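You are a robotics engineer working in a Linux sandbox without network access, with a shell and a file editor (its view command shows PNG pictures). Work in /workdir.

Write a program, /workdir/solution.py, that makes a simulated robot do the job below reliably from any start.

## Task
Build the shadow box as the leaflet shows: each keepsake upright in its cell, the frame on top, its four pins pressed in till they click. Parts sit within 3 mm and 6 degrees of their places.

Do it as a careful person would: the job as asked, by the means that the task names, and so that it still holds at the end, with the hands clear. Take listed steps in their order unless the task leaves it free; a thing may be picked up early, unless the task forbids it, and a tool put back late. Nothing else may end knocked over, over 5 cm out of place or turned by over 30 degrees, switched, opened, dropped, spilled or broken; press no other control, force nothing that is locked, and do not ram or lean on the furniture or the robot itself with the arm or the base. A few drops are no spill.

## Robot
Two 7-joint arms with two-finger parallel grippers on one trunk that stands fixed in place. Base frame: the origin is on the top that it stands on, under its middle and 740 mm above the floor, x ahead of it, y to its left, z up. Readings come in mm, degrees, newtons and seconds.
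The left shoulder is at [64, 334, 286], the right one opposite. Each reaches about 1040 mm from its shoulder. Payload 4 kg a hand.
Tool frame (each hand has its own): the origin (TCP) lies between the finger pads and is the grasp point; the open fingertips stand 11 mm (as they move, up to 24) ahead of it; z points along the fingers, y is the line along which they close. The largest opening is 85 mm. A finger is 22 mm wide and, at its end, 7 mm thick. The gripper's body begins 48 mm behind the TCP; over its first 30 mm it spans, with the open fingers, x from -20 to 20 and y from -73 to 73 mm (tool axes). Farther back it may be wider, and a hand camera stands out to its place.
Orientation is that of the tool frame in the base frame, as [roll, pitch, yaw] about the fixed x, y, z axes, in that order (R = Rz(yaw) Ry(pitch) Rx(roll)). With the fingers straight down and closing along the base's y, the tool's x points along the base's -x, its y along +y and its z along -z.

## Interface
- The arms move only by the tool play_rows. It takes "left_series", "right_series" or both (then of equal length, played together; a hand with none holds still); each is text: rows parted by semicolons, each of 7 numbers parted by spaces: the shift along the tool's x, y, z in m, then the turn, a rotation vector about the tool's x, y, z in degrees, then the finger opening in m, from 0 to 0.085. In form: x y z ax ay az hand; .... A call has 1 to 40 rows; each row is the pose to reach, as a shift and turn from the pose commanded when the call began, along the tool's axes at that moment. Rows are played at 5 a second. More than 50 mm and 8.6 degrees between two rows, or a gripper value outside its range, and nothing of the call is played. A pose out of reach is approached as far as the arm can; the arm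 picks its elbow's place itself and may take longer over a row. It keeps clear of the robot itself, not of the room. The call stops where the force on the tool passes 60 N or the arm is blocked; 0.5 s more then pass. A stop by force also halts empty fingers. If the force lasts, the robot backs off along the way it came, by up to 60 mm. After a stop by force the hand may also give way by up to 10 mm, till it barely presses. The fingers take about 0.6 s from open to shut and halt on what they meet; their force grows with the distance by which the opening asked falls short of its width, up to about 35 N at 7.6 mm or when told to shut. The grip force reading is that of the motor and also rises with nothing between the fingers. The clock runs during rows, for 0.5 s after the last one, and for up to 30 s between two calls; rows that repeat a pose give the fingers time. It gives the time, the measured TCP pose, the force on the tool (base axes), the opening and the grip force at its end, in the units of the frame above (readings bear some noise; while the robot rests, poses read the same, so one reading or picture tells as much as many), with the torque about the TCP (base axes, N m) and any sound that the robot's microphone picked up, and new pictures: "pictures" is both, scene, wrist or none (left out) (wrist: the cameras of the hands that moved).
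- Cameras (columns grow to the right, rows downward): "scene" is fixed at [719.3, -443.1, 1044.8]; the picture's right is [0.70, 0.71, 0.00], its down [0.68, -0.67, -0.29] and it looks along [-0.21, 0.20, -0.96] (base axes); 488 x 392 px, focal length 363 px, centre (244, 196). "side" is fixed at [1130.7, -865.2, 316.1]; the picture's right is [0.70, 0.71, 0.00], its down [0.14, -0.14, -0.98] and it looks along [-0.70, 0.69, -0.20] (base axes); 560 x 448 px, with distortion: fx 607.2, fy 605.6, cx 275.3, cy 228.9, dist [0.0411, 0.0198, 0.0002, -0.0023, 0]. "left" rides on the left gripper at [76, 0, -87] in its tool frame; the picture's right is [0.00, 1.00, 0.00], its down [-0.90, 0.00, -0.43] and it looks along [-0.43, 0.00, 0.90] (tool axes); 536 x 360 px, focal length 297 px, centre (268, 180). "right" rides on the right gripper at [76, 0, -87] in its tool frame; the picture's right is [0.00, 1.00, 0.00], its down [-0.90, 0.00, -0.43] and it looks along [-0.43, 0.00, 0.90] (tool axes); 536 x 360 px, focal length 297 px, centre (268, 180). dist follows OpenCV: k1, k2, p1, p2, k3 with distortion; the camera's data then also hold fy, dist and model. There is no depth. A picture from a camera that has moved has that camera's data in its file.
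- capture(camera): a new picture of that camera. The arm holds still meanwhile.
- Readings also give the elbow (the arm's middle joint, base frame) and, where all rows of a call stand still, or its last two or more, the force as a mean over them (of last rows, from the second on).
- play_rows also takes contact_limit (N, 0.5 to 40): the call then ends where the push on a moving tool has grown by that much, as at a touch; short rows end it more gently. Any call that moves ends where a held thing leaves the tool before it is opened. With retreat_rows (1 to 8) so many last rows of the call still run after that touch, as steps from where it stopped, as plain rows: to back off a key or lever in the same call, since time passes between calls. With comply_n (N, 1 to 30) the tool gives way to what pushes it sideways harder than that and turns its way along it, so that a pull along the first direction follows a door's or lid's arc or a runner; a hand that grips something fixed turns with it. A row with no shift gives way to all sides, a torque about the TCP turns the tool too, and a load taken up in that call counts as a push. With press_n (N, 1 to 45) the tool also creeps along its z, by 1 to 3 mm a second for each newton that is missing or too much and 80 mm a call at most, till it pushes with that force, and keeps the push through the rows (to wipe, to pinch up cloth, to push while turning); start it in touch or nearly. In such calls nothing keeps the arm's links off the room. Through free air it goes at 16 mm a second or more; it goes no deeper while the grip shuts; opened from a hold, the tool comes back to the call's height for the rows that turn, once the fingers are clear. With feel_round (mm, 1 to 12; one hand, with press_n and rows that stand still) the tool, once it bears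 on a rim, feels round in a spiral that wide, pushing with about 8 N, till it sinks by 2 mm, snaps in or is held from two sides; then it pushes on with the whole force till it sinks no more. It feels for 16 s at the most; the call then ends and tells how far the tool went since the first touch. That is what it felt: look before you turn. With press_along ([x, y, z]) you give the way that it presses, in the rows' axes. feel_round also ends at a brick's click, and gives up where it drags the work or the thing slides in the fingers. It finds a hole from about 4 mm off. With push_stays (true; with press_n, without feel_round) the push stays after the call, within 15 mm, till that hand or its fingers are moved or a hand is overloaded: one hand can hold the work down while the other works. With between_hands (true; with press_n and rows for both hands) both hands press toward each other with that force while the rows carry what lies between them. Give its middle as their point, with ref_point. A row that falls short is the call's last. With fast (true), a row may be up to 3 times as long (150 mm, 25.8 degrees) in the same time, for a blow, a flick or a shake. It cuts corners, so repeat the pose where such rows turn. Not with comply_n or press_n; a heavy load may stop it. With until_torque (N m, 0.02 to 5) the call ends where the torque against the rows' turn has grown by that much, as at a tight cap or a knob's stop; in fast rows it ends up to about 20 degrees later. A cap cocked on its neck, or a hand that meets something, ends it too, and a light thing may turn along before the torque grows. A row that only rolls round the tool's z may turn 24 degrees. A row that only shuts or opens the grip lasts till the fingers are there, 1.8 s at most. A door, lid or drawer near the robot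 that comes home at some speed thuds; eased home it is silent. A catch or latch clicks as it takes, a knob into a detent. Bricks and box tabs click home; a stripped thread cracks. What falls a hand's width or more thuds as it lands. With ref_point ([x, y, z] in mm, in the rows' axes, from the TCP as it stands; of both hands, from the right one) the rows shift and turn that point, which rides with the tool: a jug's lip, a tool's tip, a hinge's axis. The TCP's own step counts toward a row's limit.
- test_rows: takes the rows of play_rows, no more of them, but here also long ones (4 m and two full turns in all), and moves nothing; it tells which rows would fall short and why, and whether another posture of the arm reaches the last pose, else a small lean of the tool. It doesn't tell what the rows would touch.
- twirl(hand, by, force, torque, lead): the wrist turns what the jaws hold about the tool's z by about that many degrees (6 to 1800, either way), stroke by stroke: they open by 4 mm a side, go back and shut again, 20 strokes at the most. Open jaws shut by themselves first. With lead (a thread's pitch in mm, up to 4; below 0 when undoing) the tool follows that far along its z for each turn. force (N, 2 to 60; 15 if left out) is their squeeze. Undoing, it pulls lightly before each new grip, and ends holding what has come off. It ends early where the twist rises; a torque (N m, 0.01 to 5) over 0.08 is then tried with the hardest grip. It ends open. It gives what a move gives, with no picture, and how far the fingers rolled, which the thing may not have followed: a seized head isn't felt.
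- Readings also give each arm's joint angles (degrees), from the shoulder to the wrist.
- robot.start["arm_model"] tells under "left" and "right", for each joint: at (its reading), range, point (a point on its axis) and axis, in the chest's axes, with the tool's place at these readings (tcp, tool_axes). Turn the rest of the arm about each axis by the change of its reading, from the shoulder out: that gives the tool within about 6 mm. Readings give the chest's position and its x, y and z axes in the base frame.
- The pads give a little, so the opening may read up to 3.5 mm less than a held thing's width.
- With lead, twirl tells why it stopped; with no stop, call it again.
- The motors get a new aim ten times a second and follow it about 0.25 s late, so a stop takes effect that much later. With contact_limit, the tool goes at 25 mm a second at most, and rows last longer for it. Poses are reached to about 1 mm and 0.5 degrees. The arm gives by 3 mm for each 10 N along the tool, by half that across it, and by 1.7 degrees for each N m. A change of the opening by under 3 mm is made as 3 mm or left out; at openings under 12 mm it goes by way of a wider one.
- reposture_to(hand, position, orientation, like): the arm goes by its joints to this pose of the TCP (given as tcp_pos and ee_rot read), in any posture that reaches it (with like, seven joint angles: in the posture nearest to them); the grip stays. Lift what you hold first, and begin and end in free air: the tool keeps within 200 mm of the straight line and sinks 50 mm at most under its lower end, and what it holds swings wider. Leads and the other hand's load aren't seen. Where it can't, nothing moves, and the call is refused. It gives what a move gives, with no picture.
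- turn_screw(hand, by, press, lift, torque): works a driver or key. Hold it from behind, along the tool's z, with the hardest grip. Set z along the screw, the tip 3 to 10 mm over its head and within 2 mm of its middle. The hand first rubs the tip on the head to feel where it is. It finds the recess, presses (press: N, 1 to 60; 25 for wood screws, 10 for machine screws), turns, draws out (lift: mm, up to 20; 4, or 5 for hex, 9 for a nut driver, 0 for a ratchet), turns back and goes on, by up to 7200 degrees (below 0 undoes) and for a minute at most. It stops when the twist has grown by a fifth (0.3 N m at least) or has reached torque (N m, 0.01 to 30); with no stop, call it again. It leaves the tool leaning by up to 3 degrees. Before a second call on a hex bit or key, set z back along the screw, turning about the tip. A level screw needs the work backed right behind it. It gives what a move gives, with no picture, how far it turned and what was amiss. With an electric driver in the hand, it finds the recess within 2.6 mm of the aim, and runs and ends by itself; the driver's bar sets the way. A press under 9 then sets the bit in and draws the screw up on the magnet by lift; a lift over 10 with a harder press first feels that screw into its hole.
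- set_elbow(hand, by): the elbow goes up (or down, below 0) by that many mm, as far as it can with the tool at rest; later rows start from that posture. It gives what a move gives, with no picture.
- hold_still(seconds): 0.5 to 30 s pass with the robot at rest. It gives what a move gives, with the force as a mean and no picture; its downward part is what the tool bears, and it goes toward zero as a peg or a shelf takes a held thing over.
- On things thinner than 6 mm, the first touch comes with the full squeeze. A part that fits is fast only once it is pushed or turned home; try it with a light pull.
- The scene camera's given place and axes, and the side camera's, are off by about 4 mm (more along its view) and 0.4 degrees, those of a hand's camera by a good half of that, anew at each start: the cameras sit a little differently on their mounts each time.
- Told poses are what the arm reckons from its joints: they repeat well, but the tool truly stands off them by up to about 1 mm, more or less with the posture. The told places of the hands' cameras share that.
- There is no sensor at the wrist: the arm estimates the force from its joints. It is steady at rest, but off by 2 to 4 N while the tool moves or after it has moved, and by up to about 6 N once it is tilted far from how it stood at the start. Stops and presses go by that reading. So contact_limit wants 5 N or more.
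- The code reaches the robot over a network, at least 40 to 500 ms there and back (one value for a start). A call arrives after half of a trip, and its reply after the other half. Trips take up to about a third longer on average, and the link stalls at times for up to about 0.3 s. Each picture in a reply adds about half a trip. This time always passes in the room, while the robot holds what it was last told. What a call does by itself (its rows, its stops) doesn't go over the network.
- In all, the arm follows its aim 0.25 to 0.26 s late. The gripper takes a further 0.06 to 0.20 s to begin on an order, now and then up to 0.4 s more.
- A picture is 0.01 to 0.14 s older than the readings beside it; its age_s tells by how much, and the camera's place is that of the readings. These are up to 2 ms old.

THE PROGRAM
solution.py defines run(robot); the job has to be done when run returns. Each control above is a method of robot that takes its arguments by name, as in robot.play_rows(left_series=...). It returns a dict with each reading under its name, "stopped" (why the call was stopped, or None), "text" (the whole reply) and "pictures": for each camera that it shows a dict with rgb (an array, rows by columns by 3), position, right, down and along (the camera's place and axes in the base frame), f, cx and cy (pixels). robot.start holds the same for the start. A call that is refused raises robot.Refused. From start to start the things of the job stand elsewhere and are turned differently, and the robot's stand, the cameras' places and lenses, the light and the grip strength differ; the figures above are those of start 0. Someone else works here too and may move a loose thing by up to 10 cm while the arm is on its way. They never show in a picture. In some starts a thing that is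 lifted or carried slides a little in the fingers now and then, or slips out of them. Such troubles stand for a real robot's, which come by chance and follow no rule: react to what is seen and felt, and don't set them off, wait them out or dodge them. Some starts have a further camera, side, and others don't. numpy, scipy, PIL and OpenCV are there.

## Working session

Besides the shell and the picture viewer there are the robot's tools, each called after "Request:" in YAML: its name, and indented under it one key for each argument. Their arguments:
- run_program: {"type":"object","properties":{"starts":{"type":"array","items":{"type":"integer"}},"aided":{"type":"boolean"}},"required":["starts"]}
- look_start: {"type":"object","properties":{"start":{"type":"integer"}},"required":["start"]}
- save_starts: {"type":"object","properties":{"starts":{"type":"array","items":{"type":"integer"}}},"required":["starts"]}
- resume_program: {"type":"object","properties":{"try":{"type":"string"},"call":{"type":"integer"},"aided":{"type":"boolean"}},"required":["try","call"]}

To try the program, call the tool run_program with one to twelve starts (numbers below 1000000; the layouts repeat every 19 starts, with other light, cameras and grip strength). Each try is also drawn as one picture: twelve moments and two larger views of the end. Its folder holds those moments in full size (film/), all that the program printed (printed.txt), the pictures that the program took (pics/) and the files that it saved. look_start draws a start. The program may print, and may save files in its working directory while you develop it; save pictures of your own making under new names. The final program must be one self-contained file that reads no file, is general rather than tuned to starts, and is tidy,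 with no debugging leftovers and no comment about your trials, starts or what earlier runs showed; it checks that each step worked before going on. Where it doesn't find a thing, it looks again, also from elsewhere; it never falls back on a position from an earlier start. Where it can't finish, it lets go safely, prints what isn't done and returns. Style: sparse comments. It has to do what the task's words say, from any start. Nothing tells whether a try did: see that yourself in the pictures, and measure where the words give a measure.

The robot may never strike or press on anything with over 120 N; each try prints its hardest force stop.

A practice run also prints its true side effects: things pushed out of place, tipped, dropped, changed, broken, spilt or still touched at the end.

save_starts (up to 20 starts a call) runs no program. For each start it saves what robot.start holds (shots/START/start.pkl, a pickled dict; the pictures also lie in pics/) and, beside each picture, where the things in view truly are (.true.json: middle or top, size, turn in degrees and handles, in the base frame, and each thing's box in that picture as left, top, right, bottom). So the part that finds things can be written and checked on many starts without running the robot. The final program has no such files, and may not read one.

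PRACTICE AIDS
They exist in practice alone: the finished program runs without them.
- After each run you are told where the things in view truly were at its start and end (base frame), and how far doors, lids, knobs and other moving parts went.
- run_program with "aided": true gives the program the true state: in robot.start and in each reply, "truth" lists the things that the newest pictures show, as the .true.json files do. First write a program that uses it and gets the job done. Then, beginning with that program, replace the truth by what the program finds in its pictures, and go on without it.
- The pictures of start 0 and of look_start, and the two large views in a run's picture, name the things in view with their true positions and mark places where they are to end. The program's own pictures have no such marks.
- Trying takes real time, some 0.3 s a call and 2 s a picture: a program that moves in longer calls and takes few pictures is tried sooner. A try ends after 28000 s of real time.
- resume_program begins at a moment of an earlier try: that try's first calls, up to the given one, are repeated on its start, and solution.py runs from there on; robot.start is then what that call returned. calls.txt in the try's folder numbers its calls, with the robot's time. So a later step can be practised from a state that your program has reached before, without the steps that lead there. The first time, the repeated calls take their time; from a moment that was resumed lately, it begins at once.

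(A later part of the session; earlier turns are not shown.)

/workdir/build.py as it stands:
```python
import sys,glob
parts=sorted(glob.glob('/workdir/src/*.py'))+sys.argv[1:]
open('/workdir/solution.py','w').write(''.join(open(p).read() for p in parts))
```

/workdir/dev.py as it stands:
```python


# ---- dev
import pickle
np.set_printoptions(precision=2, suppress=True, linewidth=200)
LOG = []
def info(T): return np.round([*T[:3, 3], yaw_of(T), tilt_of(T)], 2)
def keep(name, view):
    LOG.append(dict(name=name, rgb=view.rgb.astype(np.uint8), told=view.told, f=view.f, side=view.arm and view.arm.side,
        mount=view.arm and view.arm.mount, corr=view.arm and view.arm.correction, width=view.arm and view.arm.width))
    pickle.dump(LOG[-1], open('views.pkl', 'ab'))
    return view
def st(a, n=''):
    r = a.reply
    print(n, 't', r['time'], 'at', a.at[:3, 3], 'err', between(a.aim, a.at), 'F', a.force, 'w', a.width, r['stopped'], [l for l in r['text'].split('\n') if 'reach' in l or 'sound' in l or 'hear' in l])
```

View /workdir/v/a.png

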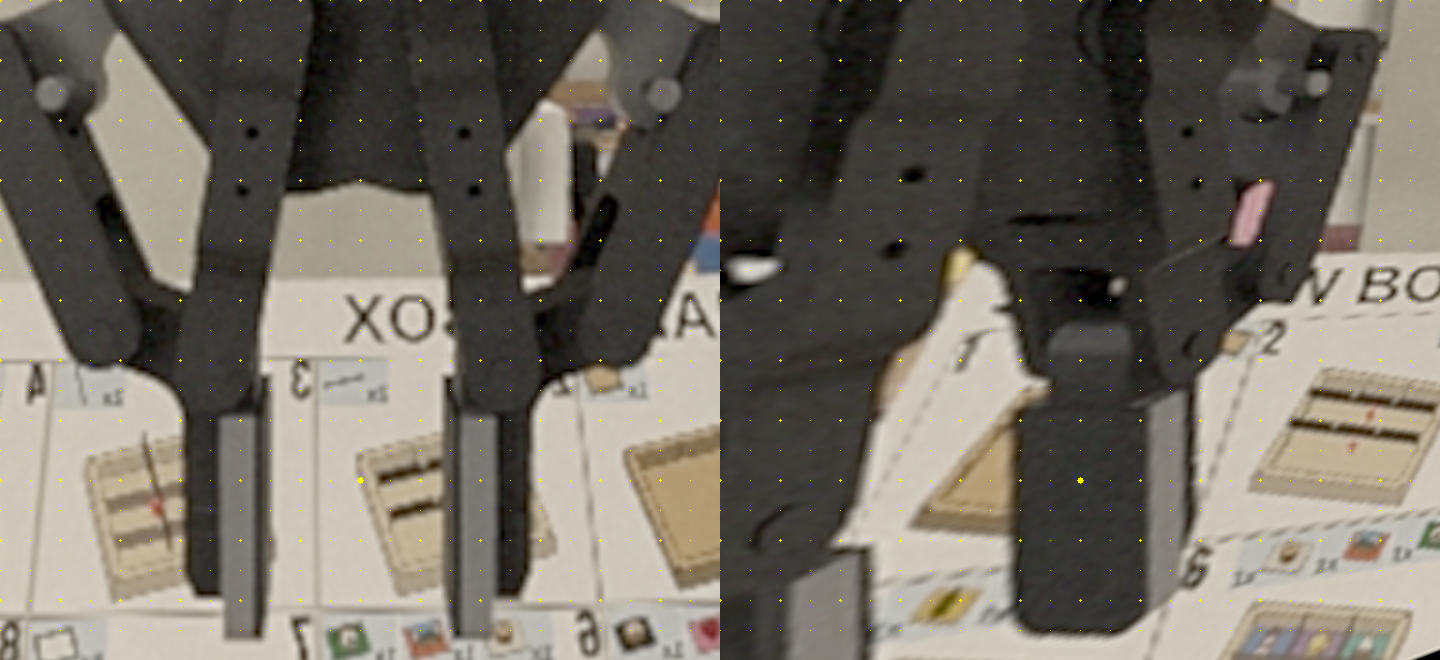

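View /workdir/v/b.png

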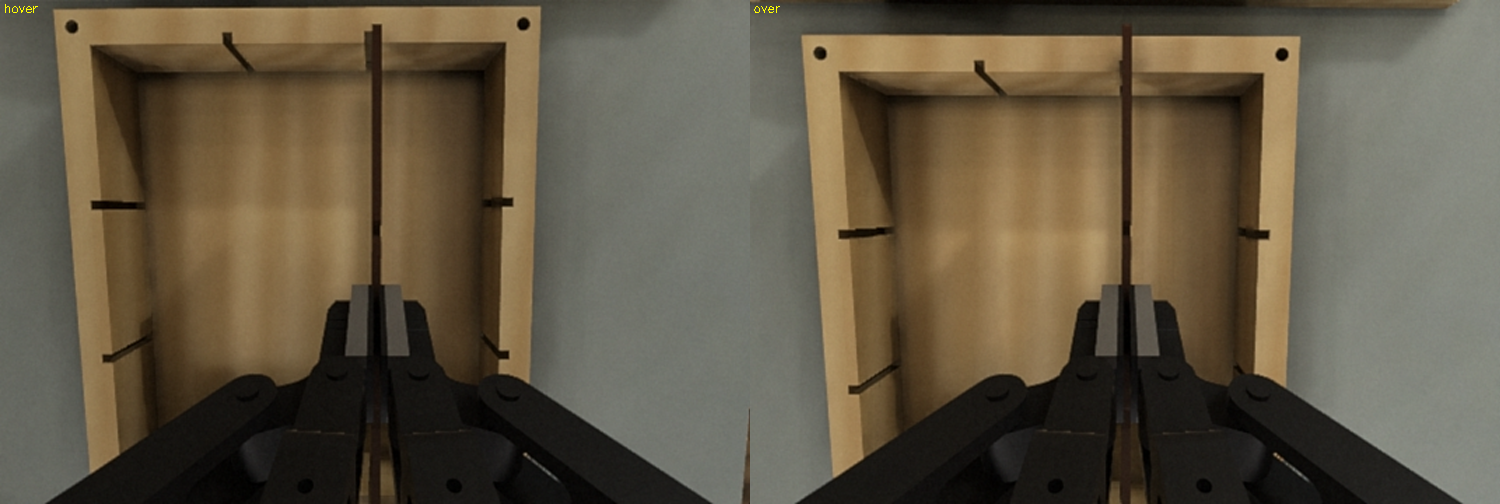

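```bash
cd /workdir
cat > exp.py <<'E'
def run(robot):
    print(robot.start['text'])
    r = robot.capture(camera='right')
E
python3 build.py dev.py exp.py
```

```text
(no output)
```

Request:
resume_program:
  try: "runs/008_start0"
  call: 22

```text
start 0: the program ran to its end; ended at 66 s after 1 calls; force stops 0; side effects: none; picture: runs/009_start0/film.png
truly, at the start (base frame, mm): keepsake case middle [508.0, -192.0, 18.0], turned 0.0 degrees; lighthouse tile middle [239.0, -167.0, 19.0], turned -72.0 degrees; star tile middle [349.0, -108.0, 17.0], turned -5.0 degrees; boat tile middle [150.0, -320.0, 17.0], turned 105.0 degrees; compass tile middle [163.0, -128.0, 17.0], turned -1.0 degrees; heart tile middle [333.0, -282.0, 18.0], turned 2.0 degrees; bottle tile middle [196.0, 47.0, 10.0], turned -98.0 degrees; house tile middle [242.0, -296.0, 18.0], turned -141.0 degrees; photo tile middle [333.0, -205.0, 17.0], turned -3.0 degrees; spool tile middle [130.0, -228.0, 20.0], turned -99.0 degrees; long divider middle [746.0, -340.0, 17.0], turned 0.0 degrees; short divider middle [746.0, -274.0, 17.0], turned 0.0 degrees; long divider middle [746.0, -307.0, 17.0], turned 0.0 degrees; short divider middle [746.0, -241.0, 17.0], turned 0.0 degrees; glazed frame middle [737.0, -95.0, 20.0], turned -7.0 degrees; corner pin middle [142.0, -74.0, 15.0], turned 168.0 degrees
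truly, at the end (base frame, mm): keepsake case middle [508.0, -192.0, 18.0], turned 0.0 degrees; lighthouse tile middle [239.0, -167.0, 19.0], turned -72.0 degrees; star tile middle [349.0, -108.0, 17.0], turned -5.0 degrees; boat tile middle [150.0, -320.0, 17.0], turned 105.0 degrees; compass tile middle [163.0, -128.0, 17.0], turned -1.0 degrees; heart tile middle [333.0, -282.0, 18.0], turned 2.0 degrees; bottle tile middle [196.0, 47.0, 10.0], turned -98.0 degrees; house tile middle [242.0, -296.0, 18.0], turned -141.0 degrees; photo tile middle [333.0, -205.0, 17.0], turned -3.0 degrees; spool tile middle [130.0, -228.0, 20.0], turned -99.0 degrees; long divider middle [746.0, -340.0, 17.0], turned 0.0 degrees; short divider middle [746.0, -274.0, 17.0], turned 0.0 degrees; long divider middle [746.0, -307.0, 17.0], turned 0.0 degrees; short divider middle [746.0, -241.0, 17.0], turned 0.0 degrees; glazed frame middle [737.0, -95.0, 20.0], turned -7.0 degrees; corner pin middle [142.0, -74.0, 15.0], turned 168.0 degrees
time: 65.9
left_tcp_pos: [305.7, 296.5, 374.7]
left_ee_rot: [179.0, 2.3, 4.0]
left_force: [0.9, 0.8, -0.5]
left_moment: [-0.03, 0.07, 0.02]
left_grip_width: 85.3
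left_grip_force: 0.1
left_joint angles: [18.0, -7.9, 10.3, 101.2, -0.1, 88.6, -11.9]
left_elbow: [8.1, 353.1, 703.0]
right_tcp_pos: [536.7, -246.5, 30.2]
right_ee_rot: [-179.5, -1.0, 11.2]
right_force: [0.8, 1.4, 1.0]
right_moment: [0.03, 0.18, 0.15]
right_grip_width: 0.0
right_grip_force: 28.1
right_joint angles: [7.0, 43.7, -3.7, 99.4, 3.5, 36.0, -1.4]
right_elbow: [349.1, -300.1, 590.0]
right joints allow a turn about the tool's z of: [230.0, -230.0]
chest position: [0.1, 0.0, 286.0]
chest axes: [[1.0, 0.0, 0.0], [0.0, 1.0, 0.0], [0.0, 0.0, 1.0]]
stops so far: 1
stopped in row 33 (right hand): the force on the tool changed by as much as was asked; the commanded pose now lies on the row's line, as far along as the tool got
```

```bash
cd /workdir; ls; ls runs; cat src/a_geometry.py src/b_arm.py
```

```text
__pycache__
base.py
build.py
dev.py
exp.py
kin.py
lf.py
lg.py
lib.py
mont.py
ortho.py
pics
runs
shots
solution.py
src
start0
t1.py
t2.py
t3.py
tt.py
v
002_start0
003_start1
004_start0
005_start1
006_start0
007_start0
008_start0
009_start0
"""Builds the shadow box: dividers, nine keepsake tiles, the glazed frame and its four pins.

Lengths are in mm, angles in degrees, poses are 4x4 matrices in the robot's base frame.
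"""
from itertools import product

import cv2
import numpy as np
from numpy.linalg import inv, norm
from scipy.spatial.transform import Rotation


class Trouble(Exception):
    """A step that cannot be finished."""


# ---------------------------------------------------------------- geometry

def pose(position=(0, 0, 0), axes=np.eye(3)):
    T = np.eye(4)
    T[:3, :3], T[:3, 3] = axes, position
    return T


def shift(x=0., y=0., z=0.):
    return pose((x, y, z))


def turn(x=0., y=0., z=0.):
    return pose(axes=Rotation.from_rotvec([x, y, z], degrees=True).as_matrix())


def step(v):
    return shift(*v[:3]) @ turn(*v[3:6])


def between(A, B):
    """Shift and rotation vector that lead from pose A to pose B, in A's axes."""
    D = inv(A) @ B
    return np.r_[D[:3, 3], Rotation.from_matrix(D[:3, :3]).as_rotvec(degrees=True)]


def apply(T, points):
    return np.asarray(points, float) @ T[:3, :3].T + T[:3, 3]


def raised(T, by):
    return shift(z=by) @ T


def at_height(T, z):
    return raised(T, z - T[2, 3])


def flat(x, y, z, yaw):
    return shift(x, y, z) @ turn(z=yaw)


def yaw_of(T):
    return np.degrees(np.arctan2(T[1, 0] - T[0, 1], T[0, 0] + T[1, 1]))


def tilt_of(T):
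    return np.degrees(np.arccos(np.clip(T[2, 2], -1, 1)))


def levelled(T, z):
    return flat(T[0, 3], T[1, 3], z, yaw_of(T))


def apart(A, B):
    return norm(A[:2, 3] - B[:2, 3])


def wrap(angle, period=360.):
    return (angle + period / 2) % period - period / 2


def unit(v):
    return v / np.maximum(norm(v, axis=-1, keepdims=True), 1e-9)


def rectangle(width, height, x=0., y=0.):
    return np.array([[-1, -1], [1, -1], [1, 1], [-1, 1]]) * [width / 2, height / 2] + [x, y]


def disc(radius, x=0., y=0., sides=16):
    a = np.arange(sides) * 2 * np.pi / sides
    return np.c_[x + radius * np.cos(a), y + radius * np.sin(a)]


def lifted(polygon, z):
    return np.c_[polygon, np.full(len(polygon), z)]


def prism(polygon, low, high):
    return np.vstack([lifted(polygon, low), lifted(polygon, high)])


DOWN = np.diag([-1., 1., -1., 1.])


def pointing(yaw, lean=0.):
    """Fingers down, camera toward yaw + 180; a positive lean swings the fingers to the camera's side."""
    return turn(z=yaw) @ DOWN @ turn(y=lean)


def fingertip(opening):
    """How far the fingertips stand ahead of the TCP."""
    return 24.3 - 57.15 * (1 - np.sqrt(1 - ((opening - 12) / 114.3) ** 2))


# ---------------------------------------------------------------- arms

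WRIST = 309.5


class Chain:
    """Kinematics of one arm, from the model that the robot gives at the start."""

    def __init__(self, start, side):
        model = start["arm_model"][side]
        chest = pose(start["chest position"], np.array(start["chest axes"]).T)
        self.zero = np.array(model["at"])
        self.low, self.high = np.array(model["range"]).T
        self.points = apply(chest, model["point"])
        self.axes = unit(np.array(model["axis"]) @ chest[:3, :3].T)
        self.tool = chest @ pose(model["tcp"], np.array(model["tool_axes"]).T)

    def forward(self, q):
        turns = Rotation.from_rotvec(self.axes * np.radians(q - self.zero)[:, None]).as_matrix()
        T, points, axes = np.eye(4), [], []
        for point, axis, R in zip(self.points, self.axes, turns):
            points.append(apply(T, point))
            axes.append(T[:3, :3] @ axis)
            T = T @ pose(point - R @ point, R)
        return T @ self.tool, np.array(points), np.array(axes)

    def bearing(self, T):
        wrist = apply(T, (0, 0, -WRIST)) - self.points[0]
        return np.degrees(np.arctan2(wrist[1], wrist[0]))

    def inverse(self, T, swivel=0.):
        """Joint angles with the elbow up and the third joint at swivel, or None."""
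        if not 240 < norm(apply(T, (0, 0, -WRIST)) - self.points[1]) < 734:
            return None
        q = np.array([self.bearing(T) * self.axes[0, 2], 30, swivel, 90, 0, 60, 0])
        q[6] = between(self.forward(q)[0], T)[5]
        free = [0, 1, 3, 4, 5, 6]
        for _ in range(40):
            here, points, axes = self.forward(q)
            error = np.r_[(T - here)[:3, 3] / 300, Rotation.from_matrix((T @ inv(here))[:3, :3]).as_rotvec()]
            if np.abs(error).max() < 2e-3:
                return wrap(q)
            J = np.c_[np.cross(axes, here[:3, 3] - points) / 300, axes].T[:, free]
            d = np.linalg.solve(J.T @ J + 1e-4 * np.eye(6), J.T @ error)
            q[free] += np.degrees(d) * min(1, 0.5 / np.abs(d).max())
        return None

    def strain(self, T):
        """0 for an easy pose, more near a joint's end or a singular wrist, inf out of reach."""
        q = self.inverse(T)
        if q is None or not (14 < q[3] < 141 and 2 < q[5] < 112 and abs(q[4]) < 110 and abs(q[6]) < 168):
            return np.inf
        return (max(0, q[3] - 130) + max(0, 35 - q[3]) / 2 + max(0, 20 - q[5])
                + max(0, abs(q[6]) - 150) / 2 + max(0, abs(q[4]) - 45) / 5) / 10


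class Arm:
    def __init__(self, robot, side):
        self.robot, self.side = robot, side
        self.chain = Chain(robot.start, side)
        self.read(robot.start)
        self.aim = self.at
        self.opening = min(85., self.width)
        self.mount = inv(self.at) @ camera_pose(robot.start["pictures"][side])
        self.correction = np.eye(4)
        self.load = []

    def read(self, reply):
        side = self.side
        self.reply = reply
        axes = Rotation.from_euler("xyz", reply[side + "_ee_rot"], degrees=True).as_matrix()
        self.at = pose(reply[side + "_tcp_pos"], axes)
        self.width = reply[side + "_grip_width"]
        self.force = np.array(reply[side + "_force"])
        self.q = np.array(reply[side + "_joint angles"])

    def rows(self, way):
        return {self.side + "_series": "; ".join(
            " ".join(f"{v:.6f}" for v in [*between(self.aim, T) / [1e3, 1e3, 1e3, 1, 1, 1], opening / 1e3])
            for T, opening in way)}

    def play(self, poses, opening=None, **options):
        """One row for each pose. True if the last one was reached."""
        self.opening = self.opening if opening is None else float(np.clip(opening, 0, 85))
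        for first in range(0, len(poses), 40):
            part = poses[first:first + 40]
            self.read(self.robot.play_rows(**self.rows([(T, self.opening) for T in part]), **options))
            if self.reply["stopped"] or "out of reach" in self.reply["text"]:
                self.aim = self.at
                return False
            self.aim = part[-1]
        return True

    def line(self, goal, start=None, stride=30., swing=7.):
        start = self.aim if start is None else start
        d = between(start, goal)
        n = max(1, int(np.ceil(max(norm(d[:3]) / stride, norm(d[3:]) / swing))))
        return [start @ step(d * k / n) for k in range(1, n + 1)]

    def move(self, goal, opening=None, stride=30., **options):
        return self.play(self.line(goal, stride=stride), opening, **options)

    def grip(self, opening):
        self.play([self.aim] * 3, opening)
        return self.width

    def route(self, goal, height, start=None, q=None):
        """Up, across and down, turning the way that keeps the last joint in its range."""
        start, q = (self.aim, self.q) if start is None else (start, q)
        A, B = (at_height(T, max(height, T[2, 3])) for T in (start, goal))
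        target = self.chain.inverse(goal)
        yaws = [yaw_of(T @ DOWN) for T in (A, B)]
        leans = [between(np.eye(4), T @ inv(pointing(yaw))) for T, yaw in zip((A, B), yaws)]
        spin = wrap(yaws[1] - yaws[0])
        if target is not None:
            sense = self.chain.axes[0, 2]
            expected = sense * (target[[0, 4, 6]].sum() - q[[0, 4, 6]].sum() + 0.7 * q[2])
            spin += 360 * round((expected - spin) / 360)
        n = int(np.ceil(max(1, norm((B - A)[:3, 3]) / 38, (abs(spin) + norm((leans[1] - leans[0])[3:])) / 8)))
        across = []
        for t in np.arange(1, n + 1) / n:
            axes = turn(*(leans[0] * (1 - t) + leans[1] * t)[3:]) @ pointing(yaws[0] + spin * t)
            across.append(shift(*(A * (1 - t) + B * t)[:3, 3]) @ axes)
        up = self.line(A, start) if A[2, 3] > start[2, 3] + 1 else []
        return up + across + (self.line(goal, B) if B[2, 3] > goal[2, 3] + 1 else [])

    def travel(self, goal, height, opening=None):
        return self.play(self.route(goal, height), opening)

    def reposture(self, goal):
        q = self.chain.inverse(goal)
        angles = Rotation.from_matrix(goal[:3, :3]).as_euler("xyz", degrees=True)
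        self.read(self.robot.reposture_to(hand=self.side, position=goal[:3, 3].tolist(),
                                          orientation=angles.tolist(), like=q.tolist()))
        self.aim = self.at if self.reply["stopped"] else goal

    def look(self):
        picture = self.robot.capture(camera=self.side)["pictures"][self.side]
        return View(picture, self)

    def camera_on(self, point, distance, axes, row=130):
        """Tool pose with these axes that shows the point in the given row of the picture."""
        seen = apply(self.mount, unit(np.array([0, (row - 180) / 297, 1])) * distance)
        return shift(*(np.asarray(point) - apply(axes, seen))) @ axes
```

```bash
cd /workdir; cat src/c_vision.py src/d_parts.py; cat dev.py exp.py build.py lib.py mont.py
```

```text
# ---------------------------------------------------------------- pictures

def camera_pose(picture):
    u, _, vt = np.linalg.svd(np.c_[picture["right"], picture["down"], picture["along"]])
    return pose(picture["position"], u @ vt)


def gripper_blocks(opening):
    """Convex blocks round the fingers, in the tool frame."""
    tip, gap = fingertip(opening), opening / 2
    blocks = []
    for s in (1, -1):
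        blocks.append(prism(rectangle(24, 9, 0, s * (gap + 3.5)), tip - 39, tip + 0.5))
        blocks.append(np.vstack([lifted(rectangle(17, 12, 0, s * (gap + 7)), tip - 17),
                                 lifted(rectangle(30, 26, 0, s * (gap + 15)), tip - 45)]))
        blocks.append(np.vstack([lifted(rectangle(41, 18, 0, s * (gap + 6)), tip - 38),
                                 lifted(rectangle(41, 70, 0, s * 40), -62)]))
    return blocks


class View:
    def __init__(self, picture, arm=None):
        self.rgb = picture["rgb"].astype(np.float32)
        self.f = picture["f"]
        self.centre = np.array([picture["cx"], picture["cy"]]) - 0.5
        self.told = camera_pose(picture)
        self.arm = arm
        self.free = np.zeros(self.rgb.shape[:2], np.uint8)
        self.free[3:-3, 3:-3] = 1
        if arm:
            self.tool = self.told @ inv(arm.mount)
            for block in gripper_blocks(arm.width):
                self.hide(apply(self.tool, block))

    @property
    def pose(self):
        return self.told @ self.arm.correction if self.arm else self.told

    def project(self, points):
        p = apply(inv(self.pose), points)
        return self.centre + self.f * p[..., :2] / np.maximum(p[..., 2:], 1)

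    def hull(self, points):
        return cv2.convexHull(np.round(self.project(points)).clip(-9999, 9999).astype(np.int32))

    def hide(self, points, mask=None, margin=3):
        mask = self.free if mask is None else mask
        hull = self.hull(points)
        cv2.fillConvexPoly(mask, hull, 0)
        cv2.polylines(mask, [hull], True, 0, 2 * margin + 1)

    def overhead(self, image, grid, z):
        """The image as it would lie on the level z, and where it is known."""
        uv = self.project(np.dstack([grid, np.full(grid.shape[:2], z)]))
        return sample(image, uv), sample(self.free, uv, cv2.INTER_NEAREST) > 0


def sample(image, uv, how=cv2.INTER_LINEAR):
    uv = uv.astype(np.float32)
    return cv2.remap(image, uv[..., 0], uv[..., 1], how)


def edges_of(polygon, z, spacing, outward=1, margin=0.):
    """Rows of point, tangent and outward normal along the sides of an anticlockwise polygon."""
    rows = []
    for a, b in zip(polygon, np.roll(polygon, -1, 0)):
        length, (tx, ty) = norm(b - a), unit(b - a)
        n = max(1, int((length - 2 * margin) / spacing))
        for s in margin + (np.arange(n) + 0.5) / n * (length - 2 * margin):
            rows.append([a[0] + tx * s, a[1] + ty * s, z, tx, ty, 0, outward * ty, -outward * tx, 0])
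    return np.array(rows)


def facing(edges, eye):
    """Whether the upright face below each edge shows from the eye."""
    return ((eye - edges[:, :3]) * edges[:, 6:]).sum(1) > 0


def silhouette(edges, eye, depth):
    edges = edges.copy()
    edges[facing(edges, eye), 2] -= depth
    return edges


class Marks:
    """Where one picture shows the edges of a part, searched across each edge near pose T."""

    def __init__(self, view, part, T, reach):
        self.view = view
        edges = part.outline(apply(inv(T), view.pose[:3, 3]), reach)
        free = view.free.copy()
        for block in part.blocks:
            view.hide(apply(T, block), free, 2)
        uv = view.project(apply(T, edges[:, :3]))
        along, outward = (view.project(apply(T, edges[:, :3] + 0.1 * edges[:, k:k + 3])) - uv for k in (3, 6))
        along = unit(along)
        across = along[:, ::-1] * [1, -1]
        across *= np.sign((across * outward).sum(1))[:, None]
        ends = uv[:, None] + across[:, None] * np.array([-1, 0, 1])[:, None] * min(reach, 3)
        seen = sample(free, ends, cv2.INTER_NEAREST).all(1)
        self.points, uv, along, self.across = edges[seen, :3], uv[seen], along[seen], across[seen]
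        self.uv, self.strength = uv, np.zeros(len(uv))
        if not len(uv):
            return
        offsets = np.arange(-reach - 1, reach + 1.01, 0.25)
        line = uv[:, None] + offsets[:, None] * self.across[:, None]
        tone = part.tone(view, T)
        profile = sum(sample(tone, line + s * along[:, None], cv2.INTER_CUBIC) for s in (-1, 0, 1)) / 3
        drop, offsets = profile[:, :-6] - profile[:, 6:], offsets[3:-3]
        drop *= sample(free, line, cv2.INTER_NEAREST)[:, 3:-3]
        best = (drop * (1 - 0.3 * (offsets / reach) ** 2))[:, 1:-1].argmax(1) + 1
        a, b, c = (drop[np.arange(len(uv)), best + k] for k in (-1, 0, 1))
        found = offsets[best] + 0.25 * np.clip((a - c) / np.minimum(2 * (a - 2 * b + c), -1e-6), -1, 1)
        self.uv = uv + found[:, None] * self.across
        self.strength = np.clip(b / part.contrast - 0.5, 0, 1)

    def errors(self, T):
        """Misfit in pixels, and its slopes for a step of the part and for a step of the camera."""
        M = inv(self.view.pose) @ T
        p = apply(M, self.points)
        error = ((self.view.project(apply(T, self.points)) - self.uv) * self.across).sum(1)
        slope = np.c_[self.across, -(self.across * p[:, :2]).sum(1) / p[:, 2]] * self.view.f / p[:, 2:]
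        own = slope @ M[:3, :3]
        return (error, np.c_[own, np.radians(np.cross(self.points, own))],
                -np.c_[slope, np.radians(np.cross(p, slope))])


PIXEL_NOISE = 0.5


def robust(error, strength, reach):
    return strength / (1 + (error / (0.25 * reach)) ** 2) / PIXEL_NOISE ** 2


class Fit:
    """Pose of a part that best matches its edges in the views; slack is how far each axis may give."""

    def __init__(self, part, views, guess, slack, reaches=(8, 4, 2, 2)):
        T, stiffness = guess, np.diag(1 / np.square(slack))
        for reach in reaches:
            marks = [Marks(view, part, T, reach) for view in views]
            strength = np.concatenate([m.strength for m in marks])
            for _ in range(4):
                error, J = (np.concatenate(x) for x in zip(*(m.errors(T)[:2] for m in marks)))
                weighted = J.T * robust(error, strength, reach)
                H = weighted @ J + stiffness
                T = T @ step(np.linalg.solve(H, stiffness @ between(T, guess) - weighted @ error))
        self.pose, self.marks = T, marks
        self.count = (strength * (np.abs(error) < 0.8)).sum()
        self.share = self.count / max(len(error), 1)
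        self.doubt = np.sqrt(np.diag(inv(H)))


def calibrate(arm, part, views, T):
    """Finds how the hand camera really sits, from views of one part that stands level."""
    slack = np.r_[20, 20, 0.5, 0.02, 0.02, 5, 3, 3, 3, 0.4, 0.4, 0.4, [0.3, 0.3, 0.3, 0.04, 0.04, 0.04] * len(views)]
    stiffness, guess = np.diag(1 / slack ** 2), T
    for reach in (8, 4, 2, 2):
        marks = [Marks(view, part, T, reach) for view in views]
        for _ in range(4):
            H, g = stiffness.copy(), np.zeros(len(slack))
            g[:12] = stiffness[:12, :12] @ np.r_[between(T, guess), between(arm.correction, np.eye(4))]
            for k, m in enumerate(marks):
                error, of_part, of_camera = m.errors(T)
                J = np.zeros((len(error), len(slack)))
                J[:, :6], J[:, 6:12], J[:, 12 + 6 * k:18 + 6 * k] = of_part, of_camera, of_camera
                weighted = J.T * robust(error, m.strength, reach)
                H += weighted @ J
                g -= weighted @ error
            d = np.linalg.solve(H, g)
            T, arm.correction = T @ step(d[:6]), arm.correction @ step(d[6:12])
    return T


def area_grid(box, size):
    x0, x1, y0, y1 = box
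    return np.dstack(np.meshgrid(np.arange(x0, x1, size), np.arange(y0, y1, size)))


def search(part, views, box, z, size, yaws, keep=3):
    """Level poses in the box at which the part's outline lies best on edges of its tone."""
    grid = area_grid(box, size)
    edges = part.outline(np.array([0, 0, 1e4]), 8)
    total, known = np.zeros(grid.shape, np.float32), np.zeros(grid.shape[:2], np.float32)
    for view in views:
        tone, seen = view.overhead(part.tone(view, None), grid, z)
        tone = cv2.GaussianBlur(tone, (0, 0), 0.8)
        slope = np.dstack([cv2.Sobel(tone, cv2.CV_32F, *d, scale=0.25) for d in ((1, 0), (0, 1))])
        seen = cv2.erode(seen.astype(np.uint8), np.ones((3, 3)))
        total += slope / (norm(slope, axis=2, keepdims=True) + part.contrast) * seen[..., None]
        known += seen
    total /= np.maximum(known, 1)[..., None]
    half = int(norm(edges[:, :2], axis=1).max() / size) + 2
    best, best_yaw = np.full(known.shape, -1.), np.zeros(known.shape)
    for yaw in yaws:
        R = turn(z=yaw)
        column, row = (np.round(apply(R, edges[:, :3])[:, :2] / size).astype(int) + half).T
        kernel = np.zeros((2 * half + 1, 2 * half + 1, 2), np.float32)
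        np.add.at(kernel, (row, column), -apply(R, edges[:, 6:])[:, :2] / len(edges))
        score = sum(cv2.filter2D(total[..., k], -1, kernel[..., k], borderType=cv2.BORDER_CONSTANT) for k in (0, 1))
        best_yaw[score > best] = yaw
        best = np.maximum(best, score)
    found = []
    for _ in range(keep):
        row, column = np.unravel_index(best.argmax(), best.shape)
        found.append(flat(*grid[row, column], z, best_yaw[row, column]))
        cv2.circle(best, (int(column), int(row)), int(12 / size), -1, -1)
    return found


# ---------------------------------------------------------------- the kit

RIM = 36.
FLOOR = 6.
HOLES = rectangle(186, 162)
GROOVE_X, GROOVE_Y = 29.5, 25.5
BENCH = (40, 960, -460, 160)


class Case:
    """Origin in the middle of the rim's top."""
    contrast, blocks = 14., []
    rim = np.vstack([edges_of(rectangle(198, 174), 0, 4, 1, 3), edges_of(rectangle(174, 150), 0, 4, -1, 3)])
    holes = np.vstack([edges_of(disc(2.25, x, y, 12), 0, 9, -1) for x, y in HOLES])

    def outline(self, eye, reach):
        rim = self.rim[~facing(self.rim, eye) | (eye[2] > 1e3)]
        return np.vstack([rim, self.holes]) if reach < 4 else rim

    def tone(self, view, T):
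        return view.rgb @ np.float32([1, 0, -0.35])


class Divider:
    """Origin in the middle of the top edge."""
    contrast, blocks, height = 14., [], 26.

    def __init__(self, name, length):
        self.name, self.length = name, length
        self.shows = 18.
        sides = edges_of(rectangle(length, 3), 0, 3, 1, 4)
        self.sides = sides[np.abs(sides[:, 7]) > 0.5]
        self.ends = np.array([[s * length / 2, y, -1, 0, 1, 0, s, 0, 0] for s in (1, -1) for y in (-0.3, 0, 0.3)])

    def outline(self, eye, reach):
        ends = self.ends[~facing(self.ends, eye)]
        return np.vstack([silhouette(self.sides, eye, self.shows), ends, ends])

    def tone(self, view, T):
        return -np.minimum(view.rgb[..., 1], 120)


CASE = Case()
LONG, SHORT = Divider("long divider", 181), Divider("short divider", 157)


# ---- dev
import pickle
np.set_printoptions(precision=2, suppress=True, linewidth=200)
LOG = []
def info(T): return np.round([*T[:3, 3], yaw_of(T), tilt_of(T)], 2)
def keep(name, view):
    LOG.append(dict(name=name, rgb=view.rgb.astype(np.uint8), told=view.told, f=view.f, side=view.arm and view.arm.side,
        mount=view.arm and view.arm.mount, corr=view.arm and view.arm.correction, width=view.arm and view.arm.width))
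    pickle.dump(LOG[-1], open('views.pkl', 'ab'))
    return view
def st(a, n=''):
    r = a.reply
    print(n, 't', r['time'], 'at', a.at[:3, 3], 'err', between(a.aim, a.at), 'F', a.force, 'w', a.width, r['stopped'], [l for l in r['text'].split('\n') if 'reach' in l or 'sound' in l or 'hear' in l])
def run(robot):
    print(robot.start['text'])
    r = robot.capture(camera='right')
import sys,glob
parts=sorted(glob.glob('/workdir/src/*.py'))+sys.argv[1:]
open('/workdir/solution.py','w').write(''.join(open(p).read() for p in parts))
import glob,pickle,types
for _p in sorted(glob.glob('/workdir/src/*.py'))+['/workdir/dev.py']: exec(compile(open(_p).read(),_p,'exec'))
from mont import mont
def load(run):
    out=[];arms={}
    f=open(glob.glob(f'/workdir/runs/{run}*')[0]+'/views.pkl','rb')
    while True:
        try: d=pickle.load(f)
        except EOFError: break
        out.append(mkview(d))
    return out
def mkview(d):
    T=d['told']; h,w=d['rgb'].shape[:2]
    a=d['side'] and types.SimpleNamespace(side=d['side'],mount=d['mount'],correction=d['corr'],width=d['width'],gain=d.get('gain',np.ones(3,np.float32)),load=[])
    v=View(dict(rgb=d['rgb'],f=d['f'],cx=w/2,cy=h/2,position=T[:3,3],right=T[:3,0],down=T[:3,1],along=T[:3,2]),a); v.name=d['name']; v.d=d
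    return v
def show(v,fits=(),s=2,mask=False,crop=None):
    im=cv2.resize(v.rgb.clip(0,255).astype(np.uint8)[...,::-1].copy(),None,fx=s,fy=s,interpolation=cv2.INTER_CUBIC).copy()
    if mask:
        m=cv2.resize(v.free,None,fx=s,fy=s,interpolation=0); cv2.drawContours(im,cv2.findContours(m,cv2.RETR_LIST,1)[0],-1,(255,0,255),1)
    for f in fits:
        for m in f.marks:
            if m.view is v and len(m.points):
                e=m.errors(f.pose)[0]
                for p,ee,ss in zip(v.project(apply(f.pose,m.points)),e,m.strength):
                    cv2.circle(im,tuple(int(x) for x in (p+.5)*s),1,(0,255,0) if abs(ee)<.8 and ss>.5 else (0,0,255),-1)
    if crop: im=im[int(crop[1]*s):int(crop[3]*s),int(crop[0]*s):int(crop[2]*s)].copy()
    cv2.putText(im,str(getattr(v,'name','')),(3,12),0,0.4,(0,255,255),1)
    return im
import sys,cv2,numpy as np
def mont(files,out,cols=3,scale=1.0,label=True):
    ims=[cv2.imread(f) if isinstance(f,str) else f for f in files]
    ims=[cv2.resize(i,None,fx=scale,fy=scale,interpolation=cv2.INTER_CUBIC if scale>1 else cv2.INTER_AREA) for i in ims]
    h=max(i.shape[0] for i in ims); w=max(i.shape[1] for i in ims)
    rows=(len(ims)+cols-1)//cols
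    o=np.zeros((rows*h,cols*w,3),np.uint8)
    for k,i in enumerate(ims):
        if label and isinstance(files[k],str): cv2.putText(i,files[k].split('/')[-1][:-4],(3,12),0,0.4,(0,255,255),1)
        o[k//cols*h:k//cols*h+i.shape[0],k%cols*w:k%cols*w+i.shape[1]]=i
    cv2.imwrite(out,o)
if __name__=='__main__':
    mont(sys.argv[4:],sys.argv[1],int(sys.argv[2]),float(sys.argv[3]))
```

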